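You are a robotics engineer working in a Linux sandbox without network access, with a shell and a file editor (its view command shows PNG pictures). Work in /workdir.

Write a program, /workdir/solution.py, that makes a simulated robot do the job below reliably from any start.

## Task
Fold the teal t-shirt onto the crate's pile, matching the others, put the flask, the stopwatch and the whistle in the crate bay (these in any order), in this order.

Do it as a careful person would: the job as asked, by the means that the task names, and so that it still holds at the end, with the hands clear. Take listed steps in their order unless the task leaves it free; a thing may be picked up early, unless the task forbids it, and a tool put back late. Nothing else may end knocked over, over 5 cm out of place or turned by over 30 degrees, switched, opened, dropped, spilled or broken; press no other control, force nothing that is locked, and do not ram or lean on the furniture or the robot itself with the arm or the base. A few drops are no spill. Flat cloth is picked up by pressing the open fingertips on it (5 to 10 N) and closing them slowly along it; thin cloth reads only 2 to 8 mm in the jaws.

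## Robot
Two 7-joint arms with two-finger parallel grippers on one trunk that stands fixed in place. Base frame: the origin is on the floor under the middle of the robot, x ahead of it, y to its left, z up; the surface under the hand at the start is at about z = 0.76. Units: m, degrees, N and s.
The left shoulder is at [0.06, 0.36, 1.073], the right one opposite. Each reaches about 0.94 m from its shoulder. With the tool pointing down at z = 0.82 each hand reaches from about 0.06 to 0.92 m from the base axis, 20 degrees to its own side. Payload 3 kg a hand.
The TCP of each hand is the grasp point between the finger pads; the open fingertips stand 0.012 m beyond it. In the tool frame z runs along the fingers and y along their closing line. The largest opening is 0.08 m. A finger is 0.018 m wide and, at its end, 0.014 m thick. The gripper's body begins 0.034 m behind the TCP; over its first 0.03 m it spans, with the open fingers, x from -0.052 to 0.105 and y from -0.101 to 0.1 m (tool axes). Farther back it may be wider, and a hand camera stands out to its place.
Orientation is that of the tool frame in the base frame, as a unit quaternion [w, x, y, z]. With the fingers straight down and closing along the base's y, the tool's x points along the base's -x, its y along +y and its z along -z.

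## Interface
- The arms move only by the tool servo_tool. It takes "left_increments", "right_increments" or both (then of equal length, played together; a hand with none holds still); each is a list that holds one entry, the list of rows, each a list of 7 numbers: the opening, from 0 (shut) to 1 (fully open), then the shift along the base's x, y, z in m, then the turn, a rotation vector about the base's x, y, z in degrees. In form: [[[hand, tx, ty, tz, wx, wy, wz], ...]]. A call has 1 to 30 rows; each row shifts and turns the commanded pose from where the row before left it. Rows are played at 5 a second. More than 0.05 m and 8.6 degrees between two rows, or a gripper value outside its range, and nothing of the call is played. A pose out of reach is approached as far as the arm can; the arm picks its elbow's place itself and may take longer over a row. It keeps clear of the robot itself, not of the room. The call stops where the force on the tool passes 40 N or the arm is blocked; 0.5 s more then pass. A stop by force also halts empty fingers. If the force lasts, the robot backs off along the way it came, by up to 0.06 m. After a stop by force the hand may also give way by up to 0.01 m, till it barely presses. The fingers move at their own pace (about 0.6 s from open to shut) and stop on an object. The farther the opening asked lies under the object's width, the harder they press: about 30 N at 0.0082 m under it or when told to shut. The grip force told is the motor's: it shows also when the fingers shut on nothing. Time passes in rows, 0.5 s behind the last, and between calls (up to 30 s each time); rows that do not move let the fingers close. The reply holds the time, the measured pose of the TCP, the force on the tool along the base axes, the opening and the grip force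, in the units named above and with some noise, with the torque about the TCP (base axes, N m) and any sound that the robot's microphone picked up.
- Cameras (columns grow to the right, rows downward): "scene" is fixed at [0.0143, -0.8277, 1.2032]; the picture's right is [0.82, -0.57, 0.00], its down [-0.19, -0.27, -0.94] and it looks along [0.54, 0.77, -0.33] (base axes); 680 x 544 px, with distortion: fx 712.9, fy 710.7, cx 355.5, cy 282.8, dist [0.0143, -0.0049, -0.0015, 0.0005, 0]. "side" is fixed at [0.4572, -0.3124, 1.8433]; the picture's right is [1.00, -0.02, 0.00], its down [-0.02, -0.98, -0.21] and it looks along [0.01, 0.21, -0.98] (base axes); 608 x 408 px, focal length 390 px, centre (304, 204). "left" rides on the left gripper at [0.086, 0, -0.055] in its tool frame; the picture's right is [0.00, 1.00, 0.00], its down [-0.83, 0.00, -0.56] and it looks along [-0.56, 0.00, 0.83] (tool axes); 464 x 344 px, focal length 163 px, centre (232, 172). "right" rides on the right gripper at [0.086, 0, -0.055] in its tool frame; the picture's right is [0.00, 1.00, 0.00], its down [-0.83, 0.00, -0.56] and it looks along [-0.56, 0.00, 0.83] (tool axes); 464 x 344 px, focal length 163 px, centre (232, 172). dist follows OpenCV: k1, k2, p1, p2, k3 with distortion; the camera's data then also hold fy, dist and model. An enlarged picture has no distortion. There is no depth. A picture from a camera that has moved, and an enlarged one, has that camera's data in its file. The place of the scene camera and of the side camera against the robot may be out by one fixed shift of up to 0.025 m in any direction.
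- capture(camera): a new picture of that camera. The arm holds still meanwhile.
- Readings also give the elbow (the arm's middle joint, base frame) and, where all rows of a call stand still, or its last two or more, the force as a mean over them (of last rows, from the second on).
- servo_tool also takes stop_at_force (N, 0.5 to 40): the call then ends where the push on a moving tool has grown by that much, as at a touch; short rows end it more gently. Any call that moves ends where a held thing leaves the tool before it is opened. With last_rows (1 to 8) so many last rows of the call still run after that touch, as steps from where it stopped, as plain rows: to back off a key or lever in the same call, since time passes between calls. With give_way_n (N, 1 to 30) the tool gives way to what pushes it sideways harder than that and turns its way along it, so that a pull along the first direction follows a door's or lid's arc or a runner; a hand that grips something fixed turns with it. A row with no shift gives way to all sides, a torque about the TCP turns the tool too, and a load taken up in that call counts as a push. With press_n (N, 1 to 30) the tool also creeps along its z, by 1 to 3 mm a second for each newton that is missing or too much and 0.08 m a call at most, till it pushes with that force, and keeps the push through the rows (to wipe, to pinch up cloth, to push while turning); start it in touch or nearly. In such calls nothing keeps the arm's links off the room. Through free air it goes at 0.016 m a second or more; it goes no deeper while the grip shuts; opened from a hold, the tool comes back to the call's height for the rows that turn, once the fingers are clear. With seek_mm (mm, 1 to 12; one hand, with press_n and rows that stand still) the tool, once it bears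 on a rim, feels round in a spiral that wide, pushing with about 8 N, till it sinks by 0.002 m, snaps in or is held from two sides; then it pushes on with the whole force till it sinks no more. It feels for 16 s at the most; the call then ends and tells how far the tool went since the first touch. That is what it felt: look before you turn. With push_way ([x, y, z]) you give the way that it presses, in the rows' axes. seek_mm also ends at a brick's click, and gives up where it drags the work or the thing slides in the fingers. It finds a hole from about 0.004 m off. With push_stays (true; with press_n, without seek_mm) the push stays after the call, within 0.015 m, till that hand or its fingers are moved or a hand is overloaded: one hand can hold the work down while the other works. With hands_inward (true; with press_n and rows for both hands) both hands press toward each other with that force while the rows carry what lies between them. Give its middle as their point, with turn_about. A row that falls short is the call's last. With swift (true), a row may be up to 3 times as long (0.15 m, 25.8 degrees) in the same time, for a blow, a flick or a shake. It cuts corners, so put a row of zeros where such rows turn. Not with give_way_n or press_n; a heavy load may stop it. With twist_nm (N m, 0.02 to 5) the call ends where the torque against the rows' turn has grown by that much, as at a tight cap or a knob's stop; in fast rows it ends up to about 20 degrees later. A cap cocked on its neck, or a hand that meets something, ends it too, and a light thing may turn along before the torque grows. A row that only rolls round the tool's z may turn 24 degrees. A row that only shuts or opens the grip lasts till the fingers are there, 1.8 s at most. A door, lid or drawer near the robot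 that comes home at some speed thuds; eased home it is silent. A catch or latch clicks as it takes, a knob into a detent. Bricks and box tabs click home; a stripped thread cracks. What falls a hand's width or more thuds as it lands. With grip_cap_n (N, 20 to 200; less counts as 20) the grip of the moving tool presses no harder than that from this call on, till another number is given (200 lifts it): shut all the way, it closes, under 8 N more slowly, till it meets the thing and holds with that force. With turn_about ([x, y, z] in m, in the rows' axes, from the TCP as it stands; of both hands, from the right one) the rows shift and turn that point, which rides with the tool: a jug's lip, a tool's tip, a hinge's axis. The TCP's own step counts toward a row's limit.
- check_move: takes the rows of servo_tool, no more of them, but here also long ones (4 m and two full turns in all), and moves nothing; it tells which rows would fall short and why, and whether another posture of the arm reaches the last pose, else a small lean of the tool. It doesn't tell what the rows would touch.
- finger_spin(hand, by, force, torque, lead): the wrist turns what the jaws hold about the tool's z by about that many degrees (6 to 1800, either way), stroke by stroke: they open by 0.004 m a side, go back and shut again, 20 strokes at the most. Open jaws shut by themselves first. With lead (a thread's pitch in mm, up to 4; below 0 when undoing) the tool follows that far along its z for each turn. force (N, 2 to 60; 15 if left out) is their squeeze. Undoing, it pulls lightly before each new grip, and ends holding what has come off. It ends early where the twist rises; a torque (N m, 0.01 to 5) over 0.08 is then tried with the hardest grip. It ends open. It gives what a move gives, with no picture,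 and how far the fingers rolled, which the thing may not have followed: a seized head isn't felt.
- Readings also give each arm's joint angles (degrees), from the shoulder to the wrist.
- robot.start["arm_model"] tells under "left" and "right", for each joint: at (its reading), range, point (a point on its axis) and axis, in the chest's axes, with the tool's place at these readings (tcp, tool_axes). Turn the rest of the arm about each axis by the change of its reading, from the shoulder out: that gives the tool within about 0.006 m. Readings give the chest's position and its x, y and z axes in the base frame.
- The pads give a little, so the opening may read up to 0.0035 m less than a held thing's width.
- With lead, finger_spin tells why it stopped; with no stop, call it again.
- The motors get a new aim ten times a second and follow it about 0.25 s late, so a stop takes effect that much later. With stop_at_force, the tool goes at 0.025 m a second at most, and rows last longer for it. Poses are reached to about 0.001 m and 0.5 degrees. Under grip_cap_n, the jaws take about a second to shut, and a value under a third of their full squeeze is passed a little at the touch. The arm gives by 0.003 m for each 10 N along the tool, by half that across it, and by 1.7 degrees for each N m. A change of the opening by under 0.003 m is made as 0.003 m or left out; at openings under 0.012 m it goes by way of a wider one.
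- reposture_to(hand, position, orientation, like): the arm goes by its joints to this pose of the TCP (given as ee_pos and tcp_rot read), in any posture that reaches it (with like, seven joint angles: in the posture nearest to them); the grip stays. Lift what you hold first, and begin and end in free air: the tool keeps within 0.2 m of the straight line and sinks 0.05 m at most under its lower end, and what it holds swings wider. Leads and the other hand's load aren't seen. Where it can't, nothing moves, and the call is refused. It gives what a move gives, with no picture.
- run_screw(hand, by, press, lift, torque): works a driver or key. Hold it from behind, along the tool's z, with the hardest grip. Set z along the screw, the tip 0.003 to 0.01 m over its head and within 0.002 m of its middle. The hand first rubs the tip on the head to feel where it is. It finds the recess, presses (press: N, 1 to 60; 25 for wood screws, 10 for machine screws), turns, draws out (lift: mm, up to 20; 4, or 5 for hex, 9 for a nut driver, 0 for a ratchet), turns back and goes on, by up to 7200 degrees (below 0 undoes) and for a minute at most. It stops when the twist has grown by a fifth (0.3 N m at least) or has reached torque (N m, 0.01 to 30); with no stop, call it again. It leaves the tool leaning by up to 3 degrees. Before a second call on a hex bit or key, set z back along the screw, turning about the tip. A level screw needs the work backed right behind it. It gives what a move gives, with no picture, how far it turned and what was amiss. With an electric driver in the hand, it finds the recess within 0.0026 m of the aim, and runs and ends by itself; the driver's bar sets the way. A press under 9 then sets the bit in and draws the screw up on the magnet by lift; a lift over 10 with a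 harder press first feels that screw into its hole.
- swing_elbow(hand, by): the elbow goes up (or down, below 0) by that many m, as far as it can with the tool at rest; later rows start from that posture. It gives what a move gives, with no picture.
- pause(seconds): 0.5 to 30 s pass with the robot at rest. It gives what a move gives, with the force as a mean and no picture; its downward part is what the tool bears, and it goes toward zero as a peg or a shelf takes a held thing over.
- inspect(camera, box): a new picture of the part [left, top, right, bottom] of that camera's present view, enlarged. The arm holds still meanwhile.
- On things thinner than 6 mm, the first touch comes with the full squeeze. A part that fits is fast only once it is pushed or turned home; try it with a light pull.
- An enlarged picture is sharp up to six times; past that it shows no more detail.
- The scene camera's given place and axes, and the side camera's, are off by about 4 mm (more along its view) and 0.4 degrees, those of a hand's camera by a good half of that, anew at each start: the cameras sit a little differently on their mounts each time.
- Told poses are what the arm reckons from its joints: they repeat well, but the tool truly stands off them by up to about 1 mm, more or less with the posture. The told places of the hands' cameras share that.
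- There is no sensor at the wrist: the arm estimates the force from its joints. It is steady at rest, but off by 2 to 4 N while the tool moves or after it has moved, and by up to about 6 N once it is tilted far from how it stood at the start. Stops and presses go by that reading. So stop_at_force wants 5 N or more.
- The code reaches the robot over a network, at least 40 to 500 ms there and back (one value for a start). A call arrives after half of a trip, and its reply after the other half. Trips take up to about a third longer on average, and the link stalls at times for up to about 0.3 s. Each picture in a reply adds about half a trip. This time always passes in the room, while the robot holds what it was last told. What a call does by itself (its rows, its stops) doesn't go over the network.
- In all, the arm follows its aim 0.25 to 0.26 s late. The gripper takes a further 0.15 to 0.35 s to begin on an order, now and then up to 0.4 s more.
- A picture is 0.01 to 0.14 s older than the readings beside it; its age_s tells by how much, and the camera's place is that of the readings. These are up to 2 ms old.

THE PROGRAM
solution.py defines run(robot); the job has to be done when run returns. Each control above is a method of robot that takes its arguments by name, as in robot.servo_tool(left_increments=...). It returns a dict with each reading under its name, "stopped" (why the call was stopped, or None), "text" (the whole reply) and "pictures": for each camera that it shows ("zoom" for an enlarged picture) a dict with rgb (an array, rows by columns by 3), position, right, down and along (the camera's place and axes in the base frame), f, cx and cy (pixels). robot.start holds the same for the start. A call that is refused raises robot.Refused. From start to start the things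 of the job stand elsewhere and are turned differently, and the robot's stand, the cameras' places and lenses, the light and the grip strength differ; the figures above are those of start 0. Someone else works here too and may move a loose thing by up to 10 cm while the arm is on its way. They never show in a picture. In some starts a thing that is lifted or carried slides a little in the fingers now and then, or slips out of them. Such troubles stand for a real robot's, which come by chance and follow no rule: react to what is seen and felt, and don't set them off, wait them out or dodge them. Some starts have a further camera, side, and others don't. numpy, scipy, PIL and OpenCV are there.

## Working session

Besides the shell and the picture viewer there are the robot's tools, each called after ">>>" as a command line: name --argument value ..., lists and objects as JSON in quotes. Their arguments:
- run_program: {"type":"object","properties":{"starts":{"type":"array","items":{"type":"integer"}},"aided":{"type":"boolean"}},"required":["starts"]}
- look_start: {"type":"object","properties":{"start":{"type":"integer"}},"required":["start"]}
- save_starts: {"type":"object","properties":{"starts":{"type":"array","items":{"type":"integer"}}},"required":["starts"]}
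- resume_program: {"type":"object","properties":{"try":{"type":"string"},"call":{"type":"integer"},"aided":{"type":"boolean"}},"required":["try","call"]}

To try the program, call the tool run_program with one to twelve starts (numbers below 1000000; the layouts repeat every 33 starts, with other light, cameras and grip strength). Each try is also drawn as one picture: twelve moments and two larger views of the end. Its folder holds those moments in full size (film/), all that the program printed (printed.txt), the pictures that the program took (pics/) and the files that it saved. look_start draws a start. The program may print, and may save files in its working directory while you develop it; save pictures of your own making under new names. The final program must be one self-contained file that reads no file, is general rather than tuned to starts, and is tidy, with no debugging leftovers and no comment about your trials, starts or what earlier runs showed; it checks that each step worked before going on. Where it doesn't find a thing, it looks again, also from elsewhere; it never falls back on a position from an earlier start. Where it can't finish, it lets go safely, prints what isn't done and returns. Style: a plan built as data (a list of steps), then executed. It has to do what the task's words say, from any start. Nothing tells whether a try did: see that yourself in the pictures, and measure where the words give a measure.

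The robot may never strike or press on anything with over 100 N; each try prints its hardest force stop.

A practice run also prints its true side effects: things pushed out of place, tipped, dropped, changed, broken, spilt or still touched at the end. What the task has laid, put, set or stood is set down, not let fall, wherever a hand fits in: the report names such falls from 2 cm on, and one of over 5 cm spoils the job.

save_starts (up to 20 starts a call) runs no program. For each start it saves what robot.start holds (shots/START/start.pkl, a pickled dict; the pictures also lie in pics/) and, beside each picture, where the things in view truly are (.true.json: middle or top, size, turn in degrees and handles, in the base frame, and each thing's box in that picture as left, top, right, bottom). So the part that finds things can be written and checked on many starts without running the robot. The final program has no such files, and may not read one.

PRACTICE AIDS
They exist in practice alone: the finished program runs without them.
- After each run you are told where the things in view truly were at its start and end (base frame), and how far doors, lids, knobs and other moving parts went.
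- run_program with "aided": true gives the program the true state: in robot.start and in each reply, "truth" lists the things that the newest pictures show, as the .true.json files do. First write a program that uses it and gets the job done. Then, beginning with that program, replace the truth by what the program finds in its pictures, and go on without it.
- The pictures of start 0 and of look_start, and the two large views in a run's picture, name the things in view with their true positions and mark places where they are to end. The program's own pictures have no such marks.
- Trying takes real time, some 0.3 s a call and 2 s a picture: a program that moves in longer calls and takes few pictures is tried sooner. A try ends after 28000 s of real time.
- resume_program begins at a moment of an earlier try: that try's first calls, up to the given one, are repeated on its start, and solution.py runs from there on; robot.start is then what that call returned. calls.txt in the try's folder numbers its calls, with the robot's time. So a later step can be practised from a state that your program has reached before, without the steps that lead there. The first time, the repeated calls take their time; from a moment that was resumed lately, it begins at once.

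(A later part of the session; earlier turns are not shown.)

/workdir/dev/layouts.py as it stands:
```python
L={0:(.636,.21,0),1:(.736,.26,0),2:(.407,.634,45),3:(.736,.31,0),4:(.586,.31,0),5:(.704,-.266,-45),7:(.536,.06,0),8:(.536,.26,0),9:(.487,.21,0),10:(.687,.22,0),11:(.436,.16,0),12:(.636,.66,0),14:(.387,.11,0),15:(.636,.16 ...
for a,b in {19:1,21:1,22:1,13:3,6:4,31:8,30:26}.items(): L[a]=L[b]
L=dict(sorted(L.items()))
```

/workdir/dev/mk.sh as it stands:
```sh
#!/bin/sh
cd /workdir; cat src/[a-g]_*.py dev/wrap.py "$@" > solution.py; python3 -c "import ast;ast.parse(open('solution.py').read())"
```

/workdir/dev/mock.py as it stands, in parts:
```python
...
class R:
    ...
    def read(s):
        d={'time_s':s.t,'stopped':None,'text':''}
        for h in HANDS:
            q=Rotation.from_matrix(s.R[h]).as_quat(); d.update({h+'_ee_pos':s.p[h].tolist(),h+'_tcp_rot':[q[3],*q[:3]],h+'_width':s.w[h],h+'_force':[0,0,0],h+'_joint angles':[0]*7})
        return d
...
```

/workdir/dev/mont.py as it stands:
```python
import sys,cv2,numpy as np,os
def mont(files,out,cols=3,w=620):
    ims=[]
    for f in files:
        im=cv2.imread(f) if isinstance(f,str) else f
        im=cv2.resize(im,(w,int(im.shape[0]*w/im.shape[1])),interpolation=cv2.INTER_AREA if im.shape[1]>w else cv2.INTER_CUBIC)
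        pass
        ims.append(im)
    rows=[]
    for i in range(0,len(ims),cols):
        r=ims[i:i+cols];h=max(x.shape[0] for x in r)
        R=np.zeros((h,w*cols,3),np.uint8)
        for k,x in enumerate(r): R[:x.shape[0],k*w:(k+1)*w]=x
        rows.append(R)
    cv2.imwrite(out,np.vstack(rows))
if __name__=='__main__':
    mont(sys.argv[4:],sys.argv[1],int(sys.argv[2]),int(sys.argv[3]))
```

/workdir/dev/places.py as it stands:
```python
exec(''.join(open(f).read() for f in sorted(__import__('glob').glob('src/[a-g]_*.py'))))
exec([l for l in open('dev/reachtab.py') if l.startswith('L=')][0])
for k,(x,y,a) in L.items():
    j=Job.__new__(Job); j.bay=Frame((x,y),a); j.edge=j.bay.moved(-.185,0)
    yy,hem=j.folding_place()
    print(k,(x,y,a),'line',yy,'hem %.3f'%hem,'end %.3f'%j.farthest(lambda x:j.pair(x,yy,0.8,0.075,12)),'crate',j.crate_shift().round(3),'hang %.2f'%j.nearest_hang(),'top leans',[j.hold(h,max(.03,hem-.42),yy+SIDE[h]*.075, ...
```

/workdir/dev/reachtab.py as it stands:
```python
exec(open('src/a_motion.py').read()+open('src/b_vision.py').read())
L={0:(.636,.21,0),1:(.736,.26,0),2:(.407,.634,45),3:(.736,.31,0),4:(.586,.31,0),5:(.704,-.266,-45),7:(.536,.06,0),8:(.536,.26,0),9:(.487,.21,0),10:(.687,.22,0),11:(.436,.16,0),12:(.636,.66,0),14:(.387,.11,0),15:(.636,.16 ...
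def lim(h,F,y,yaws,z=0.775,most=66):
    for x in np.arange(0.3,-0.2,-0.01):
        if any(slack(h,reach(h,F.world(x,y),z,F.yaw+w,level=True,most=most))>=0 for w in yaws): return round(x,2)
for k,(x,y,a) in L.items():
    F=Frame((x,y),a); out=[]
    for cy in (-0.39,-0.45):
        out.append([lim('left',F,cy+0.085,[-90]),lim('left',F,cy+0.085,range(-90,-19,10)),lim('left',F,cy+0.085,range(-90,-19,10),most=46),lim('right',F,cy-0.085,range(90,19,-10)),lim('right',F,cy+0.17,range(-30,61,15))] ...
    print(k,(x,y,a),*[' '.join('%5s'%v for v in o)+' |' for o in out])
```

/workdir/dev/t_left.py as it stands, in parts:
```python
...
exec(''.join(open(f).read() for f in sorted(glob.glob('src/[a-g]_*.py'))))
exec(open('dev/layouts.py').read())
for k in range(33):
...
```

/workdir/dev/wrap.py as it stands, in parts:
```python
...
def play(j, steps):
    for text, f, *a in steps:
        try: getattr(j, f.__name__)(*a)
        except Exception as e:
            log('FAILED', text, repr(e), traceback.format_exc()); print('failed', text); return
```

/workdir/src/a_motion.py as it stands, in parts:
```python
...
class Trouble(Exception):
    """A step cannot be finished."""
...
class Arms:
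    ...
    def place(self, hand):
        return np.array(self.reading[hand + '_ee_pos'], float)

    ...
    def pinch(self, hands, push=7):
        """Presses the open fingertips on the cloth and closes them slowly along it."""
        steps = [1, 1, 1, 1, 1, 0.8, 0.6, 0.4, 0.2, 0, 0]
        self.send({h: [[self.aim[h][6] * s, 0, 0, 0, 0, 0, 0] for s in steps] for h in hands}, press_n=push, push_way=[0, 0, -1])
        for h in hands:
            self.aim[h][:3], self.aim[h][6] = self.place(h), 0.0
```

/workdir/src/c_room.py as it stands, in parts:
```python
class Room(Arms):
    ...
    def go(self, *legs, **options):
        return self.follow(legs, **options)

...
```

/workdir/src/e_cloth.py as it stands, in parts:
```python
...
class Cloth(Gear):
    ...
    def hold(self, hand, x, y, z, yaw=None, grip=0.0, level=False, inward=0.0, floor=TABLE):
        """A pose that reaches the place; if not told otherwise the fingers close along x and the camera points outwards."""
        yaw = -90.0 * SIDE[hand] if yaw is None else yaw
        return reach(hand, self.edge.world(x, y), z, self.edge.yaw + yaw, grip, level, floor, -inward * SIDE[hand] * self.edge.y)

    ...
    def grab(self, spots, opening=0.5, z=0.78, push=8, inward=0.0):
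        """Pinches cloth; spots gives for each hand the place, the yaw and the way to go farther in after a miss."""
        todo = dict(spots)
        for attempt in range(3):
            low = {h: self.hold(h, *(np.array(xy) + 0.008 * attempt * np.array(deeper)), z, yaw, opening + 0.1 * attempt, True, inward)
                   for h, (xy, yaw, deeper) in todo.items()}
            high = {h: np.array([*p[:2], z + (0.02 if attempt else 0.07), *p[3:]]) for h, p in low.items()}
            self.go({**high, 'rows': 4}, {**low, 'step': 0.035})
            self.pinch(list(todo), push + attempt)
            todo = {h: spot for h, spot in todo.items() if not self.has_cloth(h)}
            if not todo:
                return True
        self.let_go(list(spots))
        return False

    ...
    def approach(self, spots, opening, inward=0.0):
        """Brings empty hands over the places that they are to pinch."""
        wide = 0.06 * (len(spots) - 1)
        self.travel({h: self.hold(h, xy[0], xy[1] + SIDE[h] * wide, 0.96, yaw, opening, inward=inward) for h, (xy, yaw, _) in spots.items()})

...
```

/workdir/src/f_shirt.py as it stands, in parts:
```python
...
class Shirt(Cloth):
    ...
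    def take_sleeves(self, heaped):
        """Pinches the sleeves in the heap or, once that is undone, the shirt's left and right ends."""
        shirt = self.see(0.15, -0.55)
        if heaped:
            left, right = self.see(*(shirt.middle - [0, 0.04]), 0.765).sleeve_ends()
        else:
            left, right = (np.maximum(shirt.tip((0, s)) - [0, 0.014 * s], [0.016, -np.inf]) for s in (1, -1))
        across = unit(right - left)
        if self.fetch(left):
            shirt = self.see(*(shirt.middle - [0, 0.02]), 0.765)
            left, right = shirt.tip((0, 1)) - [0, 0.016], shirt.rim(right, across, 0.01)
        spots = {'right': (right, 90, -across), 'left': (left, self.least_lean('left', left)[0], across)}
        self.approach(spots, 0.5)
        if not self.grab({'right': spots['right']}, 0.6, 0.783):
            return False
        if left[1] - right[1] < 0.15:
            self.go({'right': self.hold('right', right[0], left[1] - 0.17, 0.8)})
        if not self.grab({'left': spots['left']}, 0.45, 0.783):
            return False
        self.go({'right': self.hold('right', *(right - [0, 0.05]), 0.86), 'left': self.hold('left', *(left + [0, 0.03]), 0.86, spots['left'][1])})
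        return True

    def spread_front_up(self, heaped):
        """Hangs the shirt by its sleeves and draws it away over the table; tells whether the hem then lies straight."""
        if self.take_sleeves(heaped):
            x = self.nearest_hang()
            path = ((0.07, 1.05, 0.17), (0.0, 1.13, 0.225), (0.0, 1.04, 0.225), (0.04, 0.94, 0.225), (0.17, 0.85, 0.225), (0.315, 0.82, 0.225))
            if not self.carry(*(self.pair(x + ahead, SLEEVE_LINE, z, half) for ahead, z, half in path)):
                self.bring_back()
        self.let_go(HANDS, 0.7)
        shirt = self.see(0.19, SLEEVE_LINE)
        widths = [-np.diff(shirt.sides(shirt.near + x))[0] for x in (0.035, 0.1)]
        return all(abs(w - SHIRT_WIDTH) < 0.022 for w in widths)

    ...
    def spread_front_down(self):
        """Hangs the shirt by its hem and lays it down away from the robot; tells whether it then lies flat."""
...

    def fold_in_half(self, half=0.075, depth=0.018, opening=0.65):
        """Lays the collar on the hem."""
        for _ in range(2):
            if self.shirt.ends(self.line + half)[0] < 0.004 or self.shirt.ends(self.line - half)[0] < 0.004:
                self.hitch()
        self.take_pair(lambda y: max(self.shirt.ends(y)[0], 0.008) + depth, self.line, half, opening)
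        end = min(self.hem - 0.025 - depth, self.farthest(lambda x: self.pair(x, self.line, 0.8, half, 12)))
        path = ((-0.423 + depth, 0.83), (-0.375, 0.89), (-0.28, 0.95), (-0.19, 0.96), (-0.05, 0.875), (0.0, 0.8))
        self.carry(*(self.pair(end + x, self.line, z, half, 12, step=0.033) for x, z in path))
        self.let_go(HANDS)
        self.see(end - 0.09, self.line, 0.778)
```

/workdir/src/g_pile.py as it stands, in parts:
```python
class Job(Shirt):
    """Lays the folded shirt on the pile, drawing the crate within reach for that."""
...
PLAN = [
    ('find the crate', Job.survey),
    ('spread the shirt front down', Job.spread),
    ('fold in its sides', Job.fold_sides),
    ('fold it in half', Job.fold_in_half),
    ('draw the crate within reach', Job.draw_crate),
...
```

View /workdir/tmp/a.png

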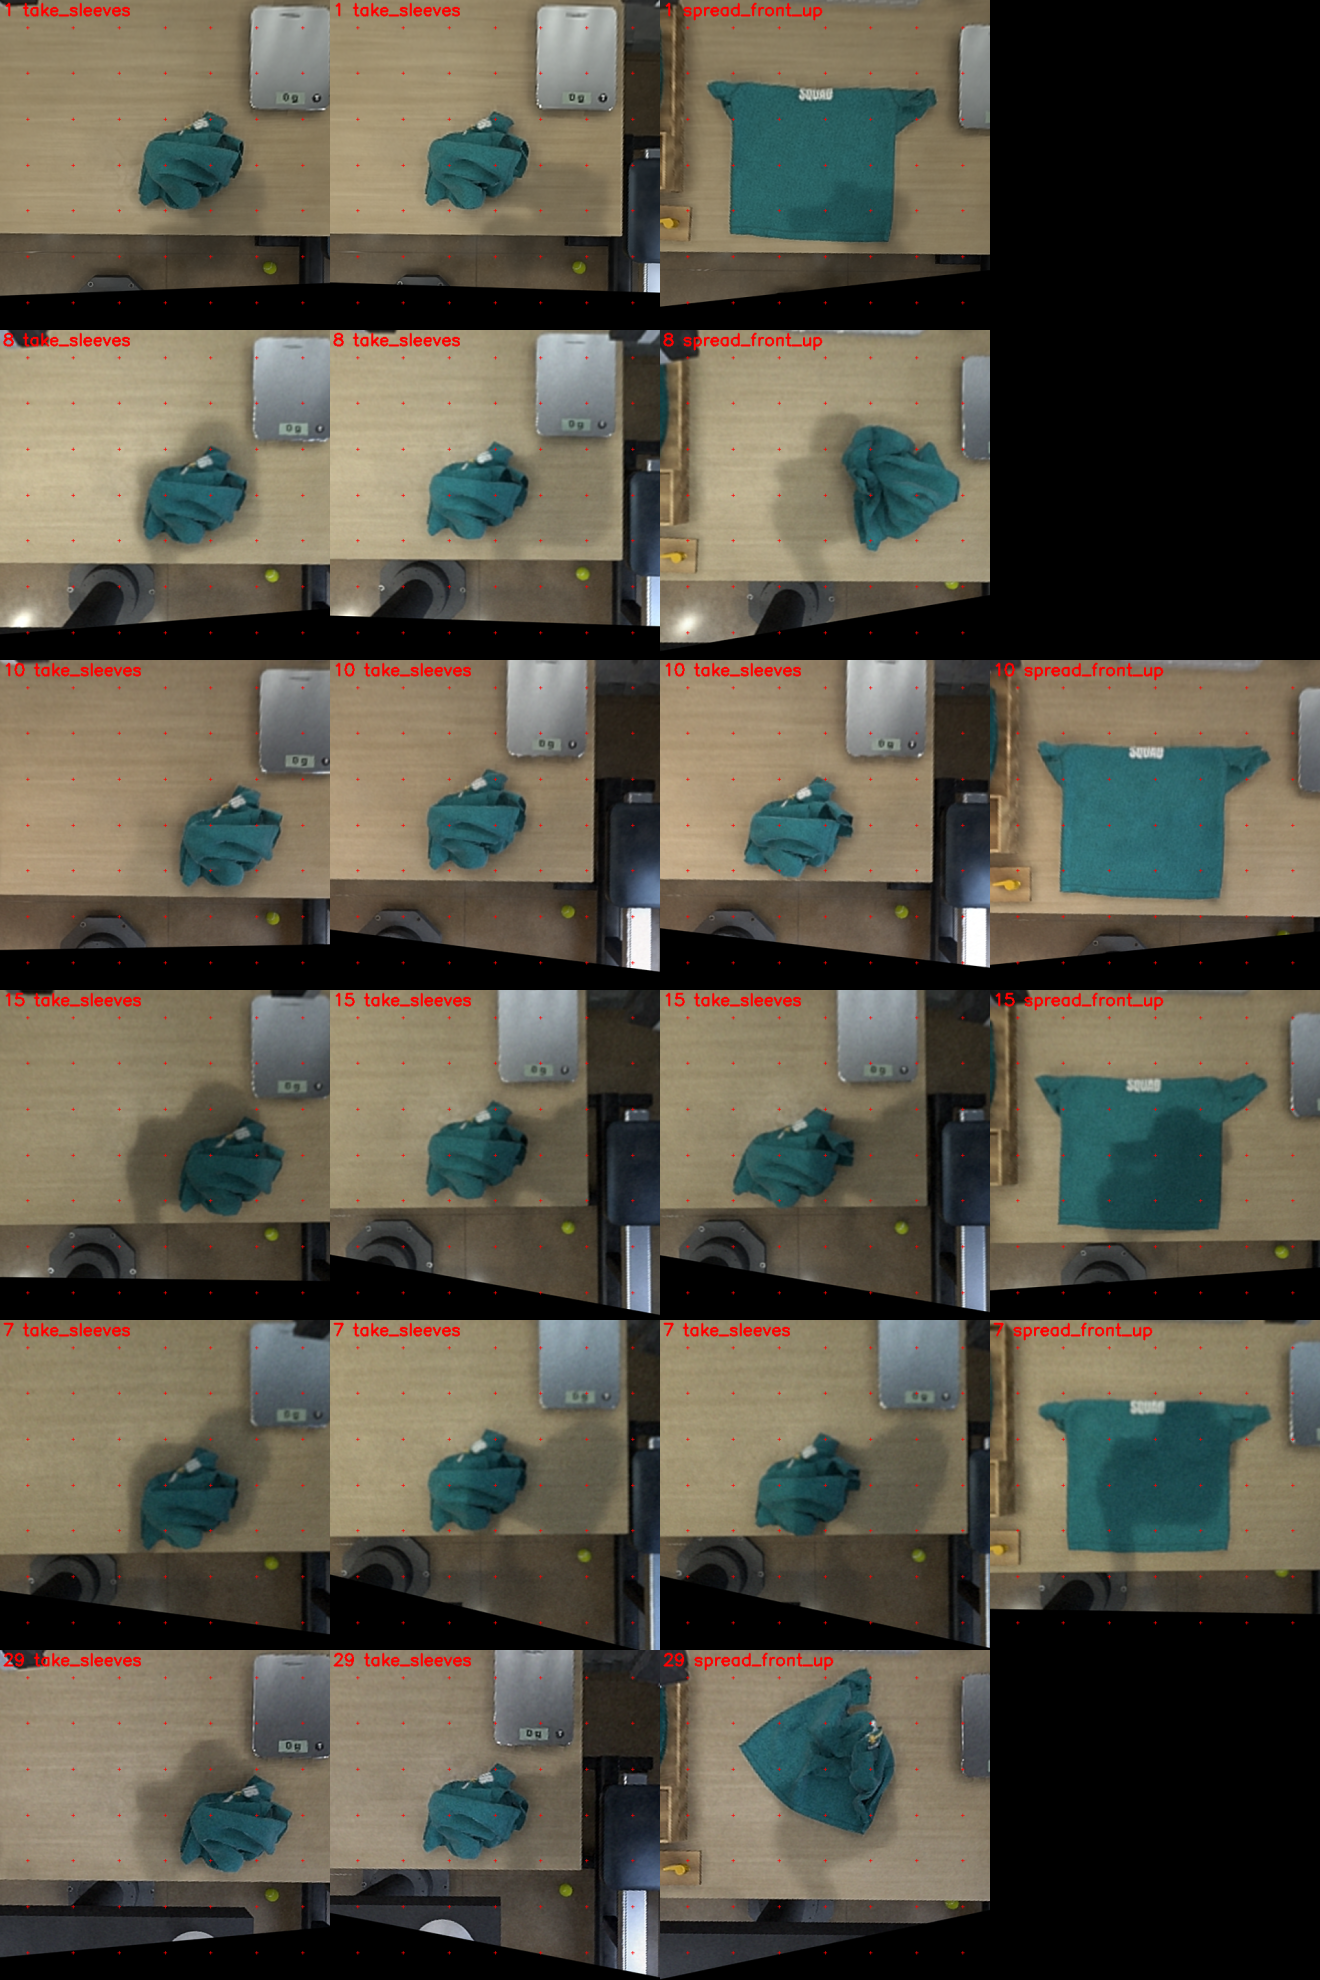

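```bash
cd /workdir && sed -n 8,40p runs/014_start1/log.txt | cut -c1-200; grep -m1 STOPPED runs/014_start8/log.txt; sed -n 1,30p runs/014_start1/calls.txt | cut -c1-160
```

```text
   22  10.1     9  l [0.401, 0.459, 1.15] w0.0800 f[0.5, -0.6, -0.5] j3 -6 r [0.693, -0.299, 1.201] w0.0800 f[2.1, 0.1, 0.4] j3 19
   26  10.1 untwist right [-8.6, 22.6, 19.1, 68.3, -6.2, 98.3, 6.5] -> [5.3, 21.8, 0.0, 68.2, 0.4, 98.1, 2.7] dur 2.1 None
   28  10.1 SEEN x [0.058, 0.258] y [-0.498, -0.714] sides [[-494, -661], [-500, -698], [-504, -712], [-512, -716], [-562, -676]] print 0 
   30  14.2     2  r [0.694, -0.387, 1.2] w0.0800 f[0.1, -1.7, 0.3] j3 -3
   31  14.2 SEEN x [0.057, 0.261] y [-0.495, -0.709] sides [[-495, -661], [-497, -697], [-499, -709], [-505, -709], [-581, -675]] print 0 
   38  19.3     17  l [0.643, -0.194, 0.961] w0.0400 f[0.2, 0.9, 0.1] j3 19 r [0.706, -0.511, 0.96] w0.0400 f[0.4, 0.9, 1.1] j3 4
   40  19.3 untwist left [34.4, 57.9, 19.2, 47.9, -16.8, 72.2, -20.9] -> [42.8, 56.9, 1.4, 47.4, -0.8, 71.7, -26.2] dur 1.3 None
   41  19.3 TRUE before [[0.08, -0.583], [0.146, -0.633], [0.145, -0.689], [0.103, -0.514]] [0.257, -0.629]
   41  19.3 GRAB {'right': [0.158, -0.703]}
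   48  22.6     6  r [0.706, -0.449, 0.783] w0.0480 f[0.2, 0.4, 0.9] j3 4
  145  27.4     11  r [0.707, -0.449, 0.774] w0.0037 f[-1.8, -0.1, 7.6] j3 5
  145  27.4 PINCH right w0.0037 z0.7743 lean[0. 0.] yaw90
  149  27.4 TRUE before [[0.08, -0.583], [0.145, -0.633], [0.159, -0.689], [0.103, -0.514]] [0.257, -0.63]
  149  27.4 GRAB {'left': [0.095, -0.508]}
  191  30.1     6  l [0.644, -0.254, 0.783] w0.0360 f[0.2, -1.4, -0.4] j3 7
  333  38.1     11  l [0.644, -0.255, 0.776] w0.0077 f[1.1, -1.1, 6.9] j3 7
  333  38.1 PINCH left w0.0077 z0.7756 lean[  7. -19.] yaw-70
  367  39.6     3  l [0.643, -0.223, 0.854] w0.0075 f[0.5, -0.9, 0.8] j3 2 r [0.705, -0.5, 0.857] w0.0037 f[0.1, 0.8, -1.0] j3 5
  367  39.6 = take_sleeves True
  465  44.7     22  l [0.879, 0.033, 0.819] w0.0075 f[-0.6, -0.6, -0.4] j3 2 r [0.879, -0.416, 0.82] w0.0037 f[0.2, 0.2, -0.8] j3 6
  494  46.8     6  l [0.878, 0.033, 0.891] w0.0565 f[0.4, -0.5, -0.1] j3 3 r [0.878, -0.417, 0.89] w0.0558 f[0.2, 0.4, -0.8] j3 6
  502  51.4     16  l [0.401, 0.461, 1.15] w0.0565 f[-0.6, -0.5, 0.0] j3 -12 r [0.698, -0.198, 1.199] w0.0798 f[1.4, 0.6, 0.4] j3 -0
  504  51.4 SEEN x [0.026, 0.364] y [-0.203, -0.673] sides [[-241, -587], [-243, -591], [-243, -593], [-245, -610], [-205, -681]] print 0 
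  504  51.4 = spread_front_up True
  505  51.4 TRUE end [[0.044, -0.242], [0.031, -0.581], [0.333, -0.667], [0.335, -0.209]] [0.216, -0.432]
  169  30.6 STOPPED short of the goal {'left': [0.075, 0.07], 'right': []} ['left hand out of reach, approached as far as the arm can: row 3 (row 3: the arm would meet the other arm; short by 0.013 m and 0.0 degrees)']
1 2.0 s servo_tool
2 2.1 s capture
3 2.5 s capture
4 4.9 s servo_tool
5 6.4 s reposture_to
6 6.5 s capture
7 10.1 s servo_tool
8 12.2 s reposture_to
9 12.3 s capture
10 14.2 s servo_tool
11 14.3 s capture
12 19.3 s servo_tool
13 20.6 s reposture_to
14 20.7 s capture
15 22.6 s servo_tool
16 27.4 s servo_tool
17 27.5 s capture
18 30.1 s servo_tool
19 38.1 s servo_tool
20 39.6 s servo_tool
21 44.7 s servo_tool
22 46.8 s servo_tool
23 51.4 s servo_tool
24 51.5 s capture
25 51.7 s capture
```

```bash
cd /workdir && python3 - <<'E'
p='src/f_shirt.py'; s=open(p).read()
a=s.index("        self.approach(spots, 0.5)\n        if not self.grab({'right': spots['right']}"); b=s.index('    def spread_front_up(')
s=s[:a]+'''        self.approach(spots, 0.5, 12)
        if not self.grab({'right': spots['right']}, 0.6, 0.783, inward=12):
            return False
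        if left[1] - right[1] < 0.16:
            self.go({'right': self.hold('right', right[0], left[1] - 0.18, 0.8, inward=12)})
        if not self.grab({'left': spots['left']}, 0.45, 0.783, inward=12 * (spots['left'][1] == -90)):
            return False
        self.go({'right': self.hold('right', *(right - [0, 0.05]), 0.86), 'left': self.hold('left', *(left + [0, 0.03]), 0.86, spots['left'][1])})
        return True

'''+s[b:]
open(p,'w').write(s)
p='src/e_cloth.py'; s=open(p).read()
s=s.replace("""            self.go({**high, 'rows': 4}, {**low, 'step': 0.035})
            self.pinch(list(todo), push + attempt)
""","""            self.go({**high, 'rows': 4}, {**low, 'step': 0.035})
            if max(self.place(h)[2] for h in todo) > z + 0.025:
                break
            self.pinch(list(todo), push + attempt)
""")
open(p,'w').write(s)
s=open('dev/places.py').read().replace("exec([l for l in open('dev/reachtab.py') if l.startswith('L=')][0])","exec(open('dev/layouts.py').read())")
open('dev/places.py','w').write(s)
E
python3 dev/places.py
```

```text
0 (0.636, 0.21, 0) line -0.39 hem 0.411 end 0.363 crate [-0.015 -0.18 ] hang 0.01 top leans [[-0.0, -12.0], [0.0, 12.0]]
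1 (0.736, 0.26, 0) line -0.42 hem 0.319 end 0.275 crate [-0.124 -0.32 ] hang 0.01 top leans [[-0.0, -12.0], [0.0, 12.0]]
2 (0.407, 0.634, 45) line -0.45 hem 0.130 end 0.130 crate [-0.13 -0.32] hang 0.01 top leans [[8.0, -8.0], [8.0, -8.0]]
3 (0.736, 0.31, 0) line -0.45 hem 0.308 end 0.286 crate [-0.107 -0.32 ] hang 0.01 top leans [[-0.0, -12.0], [0.0, 12.0]]
4 (0.586, 0.31, 0) line -0.45 hem 0.459 end 0.435 crate [ 0.   -0.18] hang 0.01 top leans [[-0.0, -12.0], [0.0, 12.0]]
5 (0.704, -0.266, -45) line -0.45 hem 0.132 end 0.130 crate [-0.13 -0.32] hang 0.01 top leans [[-16.0, -16.0], [16.0, 16.0]]
6 (0.586, 0.31, 0) line -0.45 hem 0.459 end 0.435 crate [ 0.   -0.18] hang 0.01 top leans [[-0.0, -12.0], [0.0, 12.0]]
7 (0.536, 0.06, 0) line -0.39 hem 0.424 end 0.343 crate [0. 0.] hang 0.01 top leans [[-0.0, -12.0], [0.0, 12.0]]
8 (0.536, 0.26, 0) line -0.45 hem 0.500 end 0.457 crate [ 0.   -0.04] hang 0.01 top leans [[-0.0, -12.0], [0.0, 12.0]]
9 (0.487, 0.21, 0) line -0.45 hem 0.500 end 0.470 crate [0. 0.] hang 0.02 top leans [[-0.0, -12.0], [0.0, 12.0]]
10 (0.687, 0.22, 0) line -0.39 hem 0.365 end 0.321 crate [-0.091 -0.32 ] hang 0.01 top leans [[-0.0, -12.0], [0.0, 12.0]]
11 (0.436, 0.16, 0) line -0.45 hem 0.500 end 0.479 crate [0. 0.] hang 0.07 top leans [[-0.0, -12.0], [0.0, 22.0]]
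12 (0.636, 0.66, 0) line -0.55 hem 0.442 end 0.400 crate [-0.13 -0.32] hang 0.01 top leans [[-0.0, -12.0], [0.0, 12.0]]
13 (0.736, 0.31, 0) line -0.45 hem 0.308 end 0.286 crate [-0.107 -0.32 ] hang 0.01 top leans [[-0.0, -12.0], [0.0, 12.0]]
14 (0.387, 0.11, 0) line -0.45 hem 0.500 end 0.482 crate [0. 0.] hang 0.12 top leans [[-0.0, -12.0], [0.0, 22.0]]
15 (0.636, 0.16, 0) line -0.39 hem 0.385 end 0.328 crate [ 0.   -0.16] hang 0.01 top leans [[-0.0, -12.0], [0.0, 12.0]]
16 (0.686, 0.26, 0) line -0.45 hem 0.358 end 0.306 crate [-0.073 -0.32 ] hang 0.01 top leans [[-0.0, -12.0], [0.0, 12.0]]
17 (0.686, 0.21, 0) line -0.39 hem 0.361 end 0.314 crate [-0.095 -0.32 ] hang 0.01 top leans [[-0.0, -12.0], [0.0, 12.0]]
18 (0.486, 0.2, 0) line -0.45 hem 0.500 end 0.464 crate [0. 0.] hang 0.02 top leans [[-0.0, -12.0], [0.0, 12.0]]
19 (0.736, 0.26, 0) line -0.42 hem 0.319 end 0.275 crate [-0.124 -0.32 ] hang 0.01 top leans [[-0.0, -12.0], [0.0, 12.0]]
20 (0.436, 0.06, 0) line -0.42 hem 0.500 end 0.415 crate [0. 0.] hang 0.07 top leans [[-0.0, -12.0], [0.0, 22.0]]
21 (0.736, 0.26, 0) line -0.42 hem 0.319 end 0.275 crate [-0.124 -0.32 ] hang 0.01 top leans [[-0.0, -12.0], [0.0, 12.0]]
22 (0.736, 0.26, 0) line -0.42 hem 0.319 end 0.275 crate [-0.124 -0.32 ] hang 0.01 top leans [[-0.0, -12.0], [0.0, 12.0]]
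23 (0.586, 0.21, 0) line -0.39 hem 0.462 end 0.413 crate [ 0.   -0.08] hang 0.01 top leans [[-0.0, -12.0], [0.0, 12.0]]
24 (0.686, 0.41, 0) line -0.42 hem 0.383 end 0.391 crate [-0.087 -0.32 ] hang 0.01 top leans [[-0.0, -12.0], [0.0, 12.0]]
25 (0.74, -0.3, -45) line -0.45 hem 0.130 end 0.130 crate [-0.13 -0.32] hang 0.01 top leans [[-16.0, -16.0], [16.0, 16.0]]
26 (0.636, 0.26, 0) line -0.45 hem 0.407 end 0.358 crate [-0.015 -0.18 ] hang 0.01 top leans [[-0.0, -12.0], [0.0, 12.0]]
27 (0.386, 0.01, 0) line -0.42 hem 0.500 end 0.404 crate [0. 0.] hang 0.12 top leans [[-0.0, -12.0], [0.0, 22.0]]
28 (0.436, -0.14, 0) line -0.39 hem 0.312 end 0.148 crate [0. 0.] hang 0.07 top leans [[-0.0, -18.0], [0.0, 12.0]]
29 (0.436, 0.26, 0) line -0.45 hem 0.500 end 0.558 crate [0. 0.] hang 0.07 top leans [[-0.0, -12.0], [0.0, 12.0]]
30 (0.636, 0.26, 0) line -0.45 hem 0.407 end 0.358 crate [-0.015 -0.18 ] hang 0.01 top leans [[-0.0, -12.0], [0.0, 12.0]]
31 (0.536, 0.26, 0) line -0.45 hem 0.500 end 0.457 crate [ 0.   -0.04] hang 0.01 top leans [[-0.0, -12.0], [0.0, 12.0]]
32 (0.486, 0.31, 0) line -0.45 hem 0.500 end 0.536 crate [ 0.   -0.02] hang 0.02 top leans [[-0.0, -12.0], [0.0, 12.0]]
```

```bash
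cd /workdir && ls runs/009_start21/*.png runs/010_start8/*.png runs/011_start13/*.png | tr '\n' ' '; fs=""; for s in 1 13 16 21 30 8; do for t in sleeves tucked halved pile; do f=$(ls runs/009_start$s/*$t*.png 2>/dev/null | tail -1); fs="$fs ${f:-runs/009_start$s/film.png}"; done; done; python3 dev/mont.py tmp/a.png 8 320 $fs
```

```text
runs/009_start21/film.png runs/009_start21/v01_c1.png runs/009_start21/v02_c2.png runs/009_start21/v03_hems.png runs/009_start21/v04_sleeves.png runs/009_start21/v05_hitch.png runs/009_start21/v06_tucked.png runs/009_start21/v07_halved.png runs/009_start21/v08_shifted.png runs/009_start21/v09_pile.png runs/010_start8/film.png runs/011_start13/film.png 
```

View /workdir/tmp/a.png

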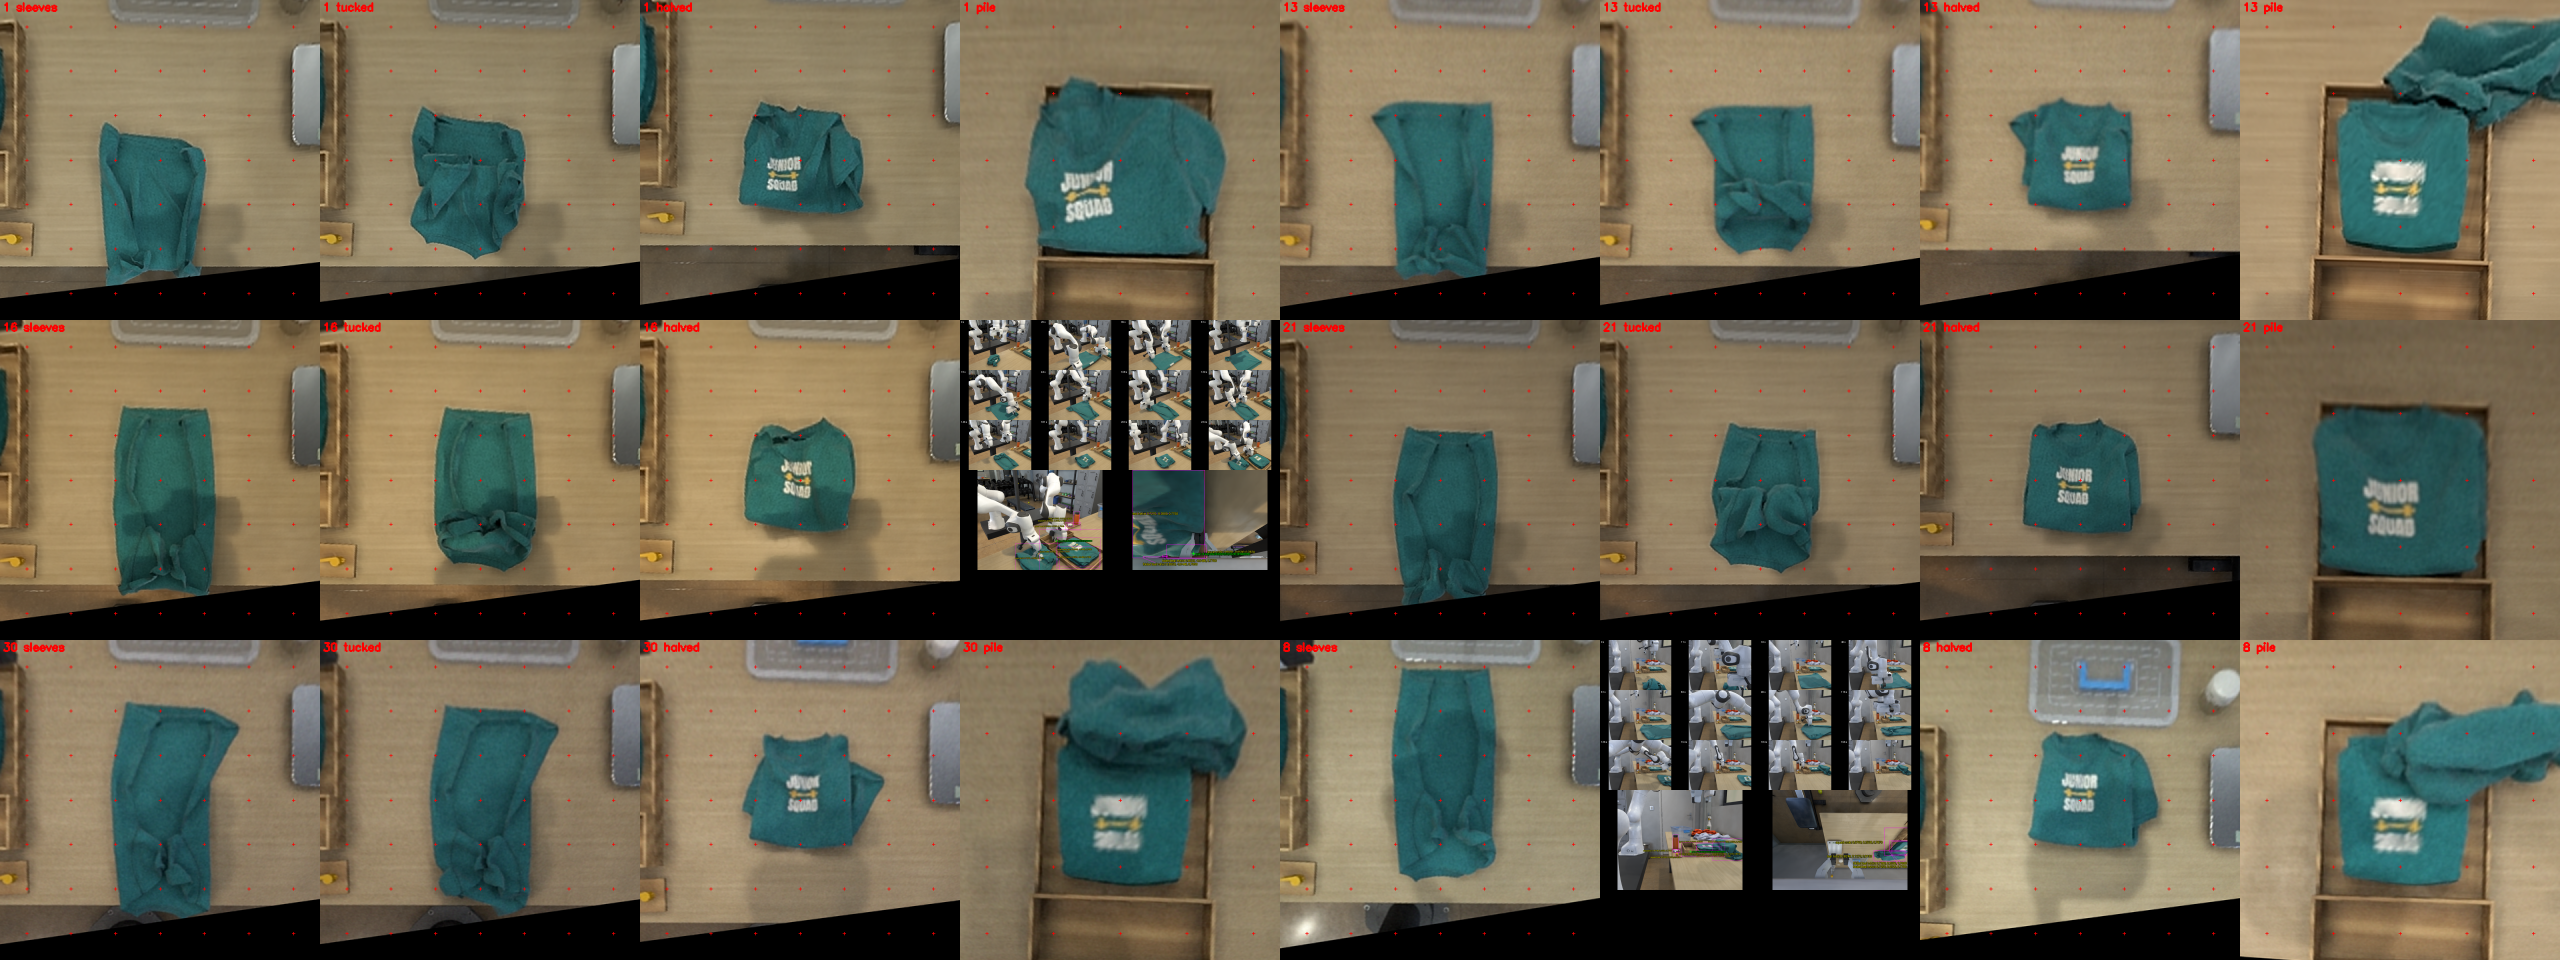

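```bash
cd /workdir && sed -i 's/def fold_in_half(self, half=0.075, depth=0.018, opening=0.65)/def fold_in_half(self, half=0.086, depth=0.008, opening=0.5)/' src/f_shirt.py && sed -i 's/for attempt in range(4):\n            if (self.spread/XX/' src/f_shirt.py && cat > dev/f3.py <<'E'
def spread(self):
    for attempt in range(2):
        if self.spread_front_up(attempt == 0) and self.spread_front_down(): return
    raise Trouble('not flat')
Job.spread = spread
def run(robot):
    play(Job(robot), PLAN[:4])
E
sh dev/mk.sh dev/f3.py && python3 dev/mock.py; tail -5 tmp/m_start21/log.txt | cut -c1-200
```

```text
failed spread the shirt front down
    1  52.0 FAILED spread the shirt front down Trouble('not flat') Traceback (most recent call last):
  File "<string>", line 1062, in play
  File "<string>", line 1068, in spread
Trouble: not flat
```

>>> run_program --starts '[1,8,10,29,4,27]'

```text
start 1: the program ran to its end; ended at 222 s after 71 calls; force stops 0; side effects: none; picture: runs/015_start1/film.png
truly, at the start (base frame, m): teal t-shirt middle [0.706, -0.35, 0.79], its own corners (two of the hem, then the upper outer ends) [[0.628, -0.329, 0.762], [0.694, -0.379, 0.765], [0.693, -0.435, 0.761], [0.651, -0.26, 0.761]], the middle of its top edge [0.805, -0.375, 0.769], 18% lying open; flask middle [0.623, 0.324, 0.836], turned -101.0 degrees; crate bay top [0.736, 0.26, 0.768], turned -90.0 degrees; stopwatch middle [0.62, 0.234, 0.778], turned -93.0 degrees; whistle middle [0.611, 0.145, 0.778], turned -81.0 degrees; gear board middle [0.618, 0.231, 0.764], turned -93.0 degrees; table box right latch middle [0.79, 0.671, 0.879], turned to 148.0 degrees (shut 0.0, open 150.0); squad crate middle [0.88, 0.26, 0.787], turned -90.0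 degrees
truly, at the end (base frame, m): teal t-shirt middle [0.737, -0.162, 0.775], its own corners (two of the hem, then the upper outer ends) [[0.823, -0.154, 0.77], [0.833, -0.185, 0.775], [0.651, -0.267, 0.782], [0.762, -0.09, 0.774]], the middle of its top edge [0.864, -0.178, 0.762], 28% lying open; flask middle [0.623, 0.324, 0.836], turned -101.0 degrees; crate bay top [0.736, 0.26, 0.768], turned -90.0 degrees; stopwatch middle [0.62, 0.234, 0.778], turned -93.0 degrees; whistle middle [0.611, 0.145, 0.778], turned -81.0 degrees
truly, parts that move: table box right latch turns from 0 (shut) to 150 (open) degrees: 148 at the start, 148 to 148 on the way, 148 at the end; kitchen scale tare button slides from 0 (shut) to 2 (open) mm: -0 at the start, -0 to -0 on the way, -0 at the end; dial turns from 0 (shut) to 355 (open) degrees: 0 at the start, 0 to 0 on the way, 0 at the end; table box carry handle turns from 0 (shut) to 92 (open) degrees: -0 at the start, -0 to -0 on the way, -0 at the end

start 8: the program ran to its end; ended at 182 s after 65 calls; force stops 0; side effects: none; picture: runs/015_start8/film.png
truly, at the start (base frame, m): teal t-shirt middle [0.498, -0.35, 0.79], its own corners (two of the hem, then the upper outer ends) [[0.42, -0.329, 0.762], [0.487, -0.378, 0.765], [0.486, -0.435, 0.761], [0.443, -0.26, 0.761]], the middle of its top edge [0.597, -0.375, 0.769], 18% lying open; flask middle [0.417, 0.323, 0.836], turned -101.0 degrees; crate bay top [0.536, 0.26, 0.768], turned -90.0 degrees; stopwatch middle [0.414, 0.233, 0.778], turned -93.0 degrees; whistle middle [0.406, 0.143, 0.778], turned -81.0 degrees; squad crate middle [0.68, 0.26, 0.787], turned -90.0 degrees; folded teal t-shirt middle [0.732, 0.264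, 0.799], turned -89.0 degrees; gear board middle [0.413, 0.23, 0.764], turned -93.0 degrees; folded teal t-shirt middle [0.73, 0.261, 0.778], turned -91.0 degrees; table box right latch middle [0.583, 0.658, 0.879], turned to 148.0 degrees (shut 0.0, open 150.0)
truly, at the end (base frame, m): teal t-shirt middle [0.733, -0.2, 0.774], its own corners (two of the hem, then the upper outer ends) [[0.826, -0.202, 0.773], [0.82, -0.251, 0.768], [0.743, -0.268, 0.768], [0.74, -0.198, 0.765]], the middle of its top edge [0.859, -0.186, 0.762], 28% lying open; flask middle [0.417, 0.323, 0.836], turned -101.0 degrees; crate bay top [0.536, 0.26, 0.768], turned -90.0 degrees; stopwatch middle [0.414, 0.233, 0.778], turned -93.0 degrees; whistle middle [0.406, 0.143, 0.778], turned -81.0 degrees; table box right latch middle [0.583, 0.658, 0.879], turned to 148.0 degrees (shut 0.0, open 150.0); gear board middle [0.413, 0.23, 0.764], turned -93.0 degrees
truly, parts that move: table box right latch turns from 0 (shut) to 150 (open) degrees: 148 at the start, 148 to 148 on the way, 148 at the end; kitchen scale tare button slides from 0 (shut) to 2 (open) mm: -0 at the start, -0 to -0 on the way, -0 at the end; dial turns from 0 (shut) to 355 (open) degrees: 0 at the start, 0 to 0 on the way, 0 at the end; table box carry handle turns from 0 (shut) to 92 (open) degrees: -0 at the start, -0 to -0 on the way, -0 at the end

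start 10: the program ran to its end; ended at 157 s after 51 calls; force stops 0; side effects: none; picture: runs/015_start10/film.png
truly, at the start (base frame, m): teal t-shirt middle [0.628, -0.461, 0.79], its own corners (two of the hem, then the upper outer ends) [[0.549, -0.45, 0.762], [0.62, -0.491, 0.765], [0.626, -0.548, 0.761], [0.563, -0.379, 0.761]], the middle of its top edge [0.729, -0.475, 0.769], 18% lying open; flask middle [0.561, 0.271, 0.836], turned -97.0 degrees; crate bay top [0.687, 0.22, 0.768], turned -90.0 degrees; stopwatch middle [0.564, 0.182, 0.778], turned -89.0 degrees; whistle middle [0.562, 0.092, 0.778], turned -77.0 degrees; gear board middle [0.563, 0.179, 0.764], turned -89.0 degrees; squad crate middle [0.831, 0.221, 0.787], turned -90.0 degrees; folded teal t-shirt middle [0.883, 0.225, 0.799], turned -89.0 degrees; folded teal t-shirt middle [0.881, 0.222, 0.778], turned -90.0 degrees; table box right latch middle [0.66, 0.645, 0.879], turned to 148.0 degrees (shut 0.0, open 150.0)
truly, at the end (base frame, m): teal t-shirt middle [0.762, -0.189, 0.766], its own corners (two of the hem, then the upper outer ends) [[0.563, 0.018, 0.766], [0.618, -0.252, 0.762], [0.901, -0.362, 0.771], [0.761, 0.023, 0.768]], the middle of its top edge [0.781, -0.253, 0.766], 66% lying open; flask middle [0.561, 0.271, 0.836], turned -97.0 degrees; crate bay top [0.687, 0.22, 0.768], turned -90.0 degrees; stopwatch middle [0.564, 0.182, 0.778], turned -89.0 degrees; whistle middle [0.562, 0.092, 0.778], turned -77.0 degrees; table box right latch middle [0.66, 0.645, 0.879], turned to 148.0 degrees (shut 0.0, open 150.0)
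truly, parts that move: table box right latch turns from 0 (shut) to 150 (open) degrees: 148 at the start, 148 to 148 on the way, 148 at the end; kitchen scale tare button slides from 0 (shut) to 2 (open) mm: -0 at the start, -0 to -0 on the way, -0 at the end; dial turns from 0 (shut) to 355 (open) degrees: 0 at the start, 0 to 0 on the way, 0 at the end; table box carry handle turns from 0 (shut) to 92 (open) degrees: -0 at the start, -0 to -0 on the way, -0 at the end
failed spread the shirt front down

start 29: the program ran to its end; ended at 213 s after 67 calls; force stops 0; side effects: none; picture: runs/015_start29/film.png
truly, at the start (base frame, m): teal t-shirt middle [0.375, -0.438, 0.79], its own corners (two of the hem, then the upper outer ends) [[0.299, -0.411, 0.762], [0.361, -0.466, 0.765], [0.356, -0.522, 0.761], [0.328, -0.344, 0.761]], the middle of its top edge [0.472, -0.471, 0.769], 18% lying open; flask middle [0.32, 0.311, 0.836], turned -98.0 degrees; crate bay top [0.436, 0.26, 0.768], turned -90.0 degrees; stopwatch middle [0.321, 0.221, 0.778], turned -90.0 degrees; whistle middle [0.317, 0.131, 0.778], turned -78.0 degrees; folded teal t-shirt middle [0.632, 0.264, 0.799], turned -89.0 degrees; squad crate middle [0.58, 0.26, 0.787], turned -90.0 degrees; folded teal t-shirt middle [0.63, 0.261, 0.778], turned -91.0 degrees; table box right latch middle [0.48, 0.652, 0.879], turned to 148.0 degrees (shut 0.0, open 150.0); gear board middle [0.32, 0.218, 0.764], turned -90.0 degrees
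truly, at the end (base frame, m): teal t-shirt middle [0.514, -0.204, 0.768], its own corners (two of the hem, then the upper outer ends) [[0.735, -0.198, 0.775], [0.744, -0.259, 0.764], [0.393, -0.251, 0.781], [0.407, -0.168, 0.785]], the middle of its top edge [0.292, -0.205, 0.762], 53% lying open; flask middle [0.32, 0.311, 0.836], turned -98.0 degrees; crate bay top [0.436, 0.26, 0.768], turned -90.0 degrees; stopwatch middle [0.321, 0.221, 0.778], turned -90.0 degrees; whistle middle [0.317, 0.131, 0.778], turned -78.0 degrees; table box right latch middle [0.48, 0.652, 0.879], turned to 148.0 degrees (shut 0.0, open 150.0)
truly, parts that move: table box right latch turns from 0 (shut) to 150 (open) degrees: 148 at the start, 148 to 148 on the way, 148 at the end; dial turns from 0 (shut) to 355 (open) degrees: 0 at the start, 0 to 0 on the way, 0 at the end; kitchen scale tare button slides from 0 (shut) to 2 (open) mm: -0 at the start, -0 to -0 on the way, -0 at the end; table box carry handle turns from 0 (shut) to 92 (open) degrees: -0 at the start, -0 to -0 on the way, -0 at the end

start 4: the program ran to its end; ended at 95 s after 35 calls; force stops 0; side effects: none; picture: runs/015_start4/film.png
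truly, at the start (base frame, m): teal t-shirt middle [0.535, -0.278, 0.79], its own corners (two of the hem, then the upper outer ends) [[0.457, -0.26, 0.762], [0.525, -0.307, 0.765], [0.526, -0.364, 0.761], [0.477, -0.191, 0.761]], the middle of its top edge [0.635, -0.299, 0.769], 18% lying open; flask middle [0.471, 0.414, 0.836], turned -98.0 degrees; crate bay top [0.586, 0.31, 0.768], turned -90.0 degrees; stopwatch middle [0.472, 0.324, 0.778], turned -90.0 degrees; whistle middle [0.468, 0.234, 0.778], turned -78.0 degrees; gear board middle [0.471, 0.321, 0.764], turned -90.0 degrees; squad crate middle [0.73, 0.31, 0.787], turned -90.0 degrees; table box right latch middle [0.567, 0.709, 0.879], turned to 148.0 degrees (shut 0.0, open 150.0); folded teal t-shirt middle [0.782, 0.314, 0.799], turned -89.0 degrees; folded teal t-shirt middle [0.78, 0.311, 0.778], turned -91.0 degrees
truly, at the end (base frame, m): teal t-shirt middle [0.638, -0.128, 0.767], its own corners (two of the hem, then the upper outer ends) [[0.41, 0.018, 0.762], [0.422, -0.274, 0.762], [0.737, -0.371, 0.782], [0.763, 0.083, 0.773]], the middle of its top edge [0.631, -0.118, 0.766], 68% lying open; flask middle [0.471, 0.414, 0.836], turned -98.0 degrees; crate bay top [0.586, 0.31, 0.768], turned -90.0 degrees; stopwatch middle [0.472, 0.324, 0.778], turned -90.0 degrees; whistle middle [0.468, 0.234, 0.778], turned -78.0 degrees; table box right latch middle [0.567, 0.709, 0.879], turned to 148.0 degrees (shut 0.0, open 150.0); gear board middle [0.471, 0.321, 0.764], turned -90.0 degrees
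truly, parts that move: table box right latch turns from 0 (shut) to 150 (open) degrees: 148 at the start, 148 to 148 on the way, 148 at the end; dial turns from 0 (shut) to 355 (open) degrees: 0 at the start, 0 to 0 on the way, 0 at the end; table box carry handle turns from 0 (shut) to 92 (open) degrees: -0 at the start, -0 to -0 on the way, -0 at the end
failed spread the shirt front down

start 27: the program ran to its end; ended at 118 s after 45 calls; force stops 0; side effects: none; picture: runs/015_start27/film.png
truly, at the start (base frame, m): teal t-shirt middle [0.315, -0.65, 0.79], its own corners (two of the hem, then the upper outer ends) [[0.237, -0.631, 0.762], [0.304, -0.679, 0.765], [0.304, -0.736, 0.761], [0.259, -0.562, 0.761]], the middle of its top edge [0.415, -0.674, 0.769], 18% lying open; flask middle [0.261, 0.092, 0.836], turned -99.0 degrees; crate bay top [0.386, 0.01, 0.768], turned -90.0 degrees; stopwatch middle [0.261, 0.002, 0.778], turned -91.0 degrees; whistle middle [0.256, -0.087, 0.778], turned -79.0 degrees; folded teal t-shirt middle [0.582, 0.014, 0.799], turned -89.0 degrees; squad crate middle [0.53, 0.01, 0.787], turned -90.0 degrees; folded teal t-shirt middle [0.58, 0.011, 0.778], turned -91.0 degrees; gear board middle [0.26, -0.001, 0.764], turned -91.0 degrees; kitchen scale tare button middle [0.494, -0.865, 0.779], slid to -0.0 (shut 0.0, open 0.002); kitchen scale middle [0.58, -0.81, 0.769], turned -90.0 degrees
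truly, at the end (base frame, m): teal t-shirt middle [0.298, -0.563, 0.786], its own corners (two of the hem, then the upper outer ends) [[0.223, -0.542, 0.761], [0.277, -0.601, 0.762], [0.3, -0.679, 0.77], [0.252, -0.454, 0.761]], the middle of its top edge [0.397, -0.595, 0.769], 19% lying open; flask middle [0.261, 0.092, 0.836], turned -99.0 degrees; crate bay top [0.386, 0.01, 0.768], turned -90.0 degrees; stopwatch middle [0.261, 0.002, 0.778], turned -91.0 degrees; whistle middle [0.256, -0.087, 0.778], turned -79.0 degrees; table box right latch middle [0.379, 0.412, 0.879], turned to 148.0 degrees (shut 0.0, open 150.0); storage box middle [0.352, 0.584, 0.84], turned -81.0 degrees; table box left latch middle [0.325, 0.755, 0.879], turned to 148.0 degrees (shut 0.0, open 150.0)
truly, parts that move: kitchen scale tare button slides from 0 (shut) to 2 (open) mm: -0 at the start, -0 to -0 on the way, -0 at the end; table box right latch turns from 0 (shut) to 150 (open) degrees: 148 at the start, 148 to 148 on the way, 148 at the end; table box left latch turns from 0 (shut) to 150 (open) degrees: 148 at the start, 148 to 148 on the way, 148 at the end
failed spread the shirt front down
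```

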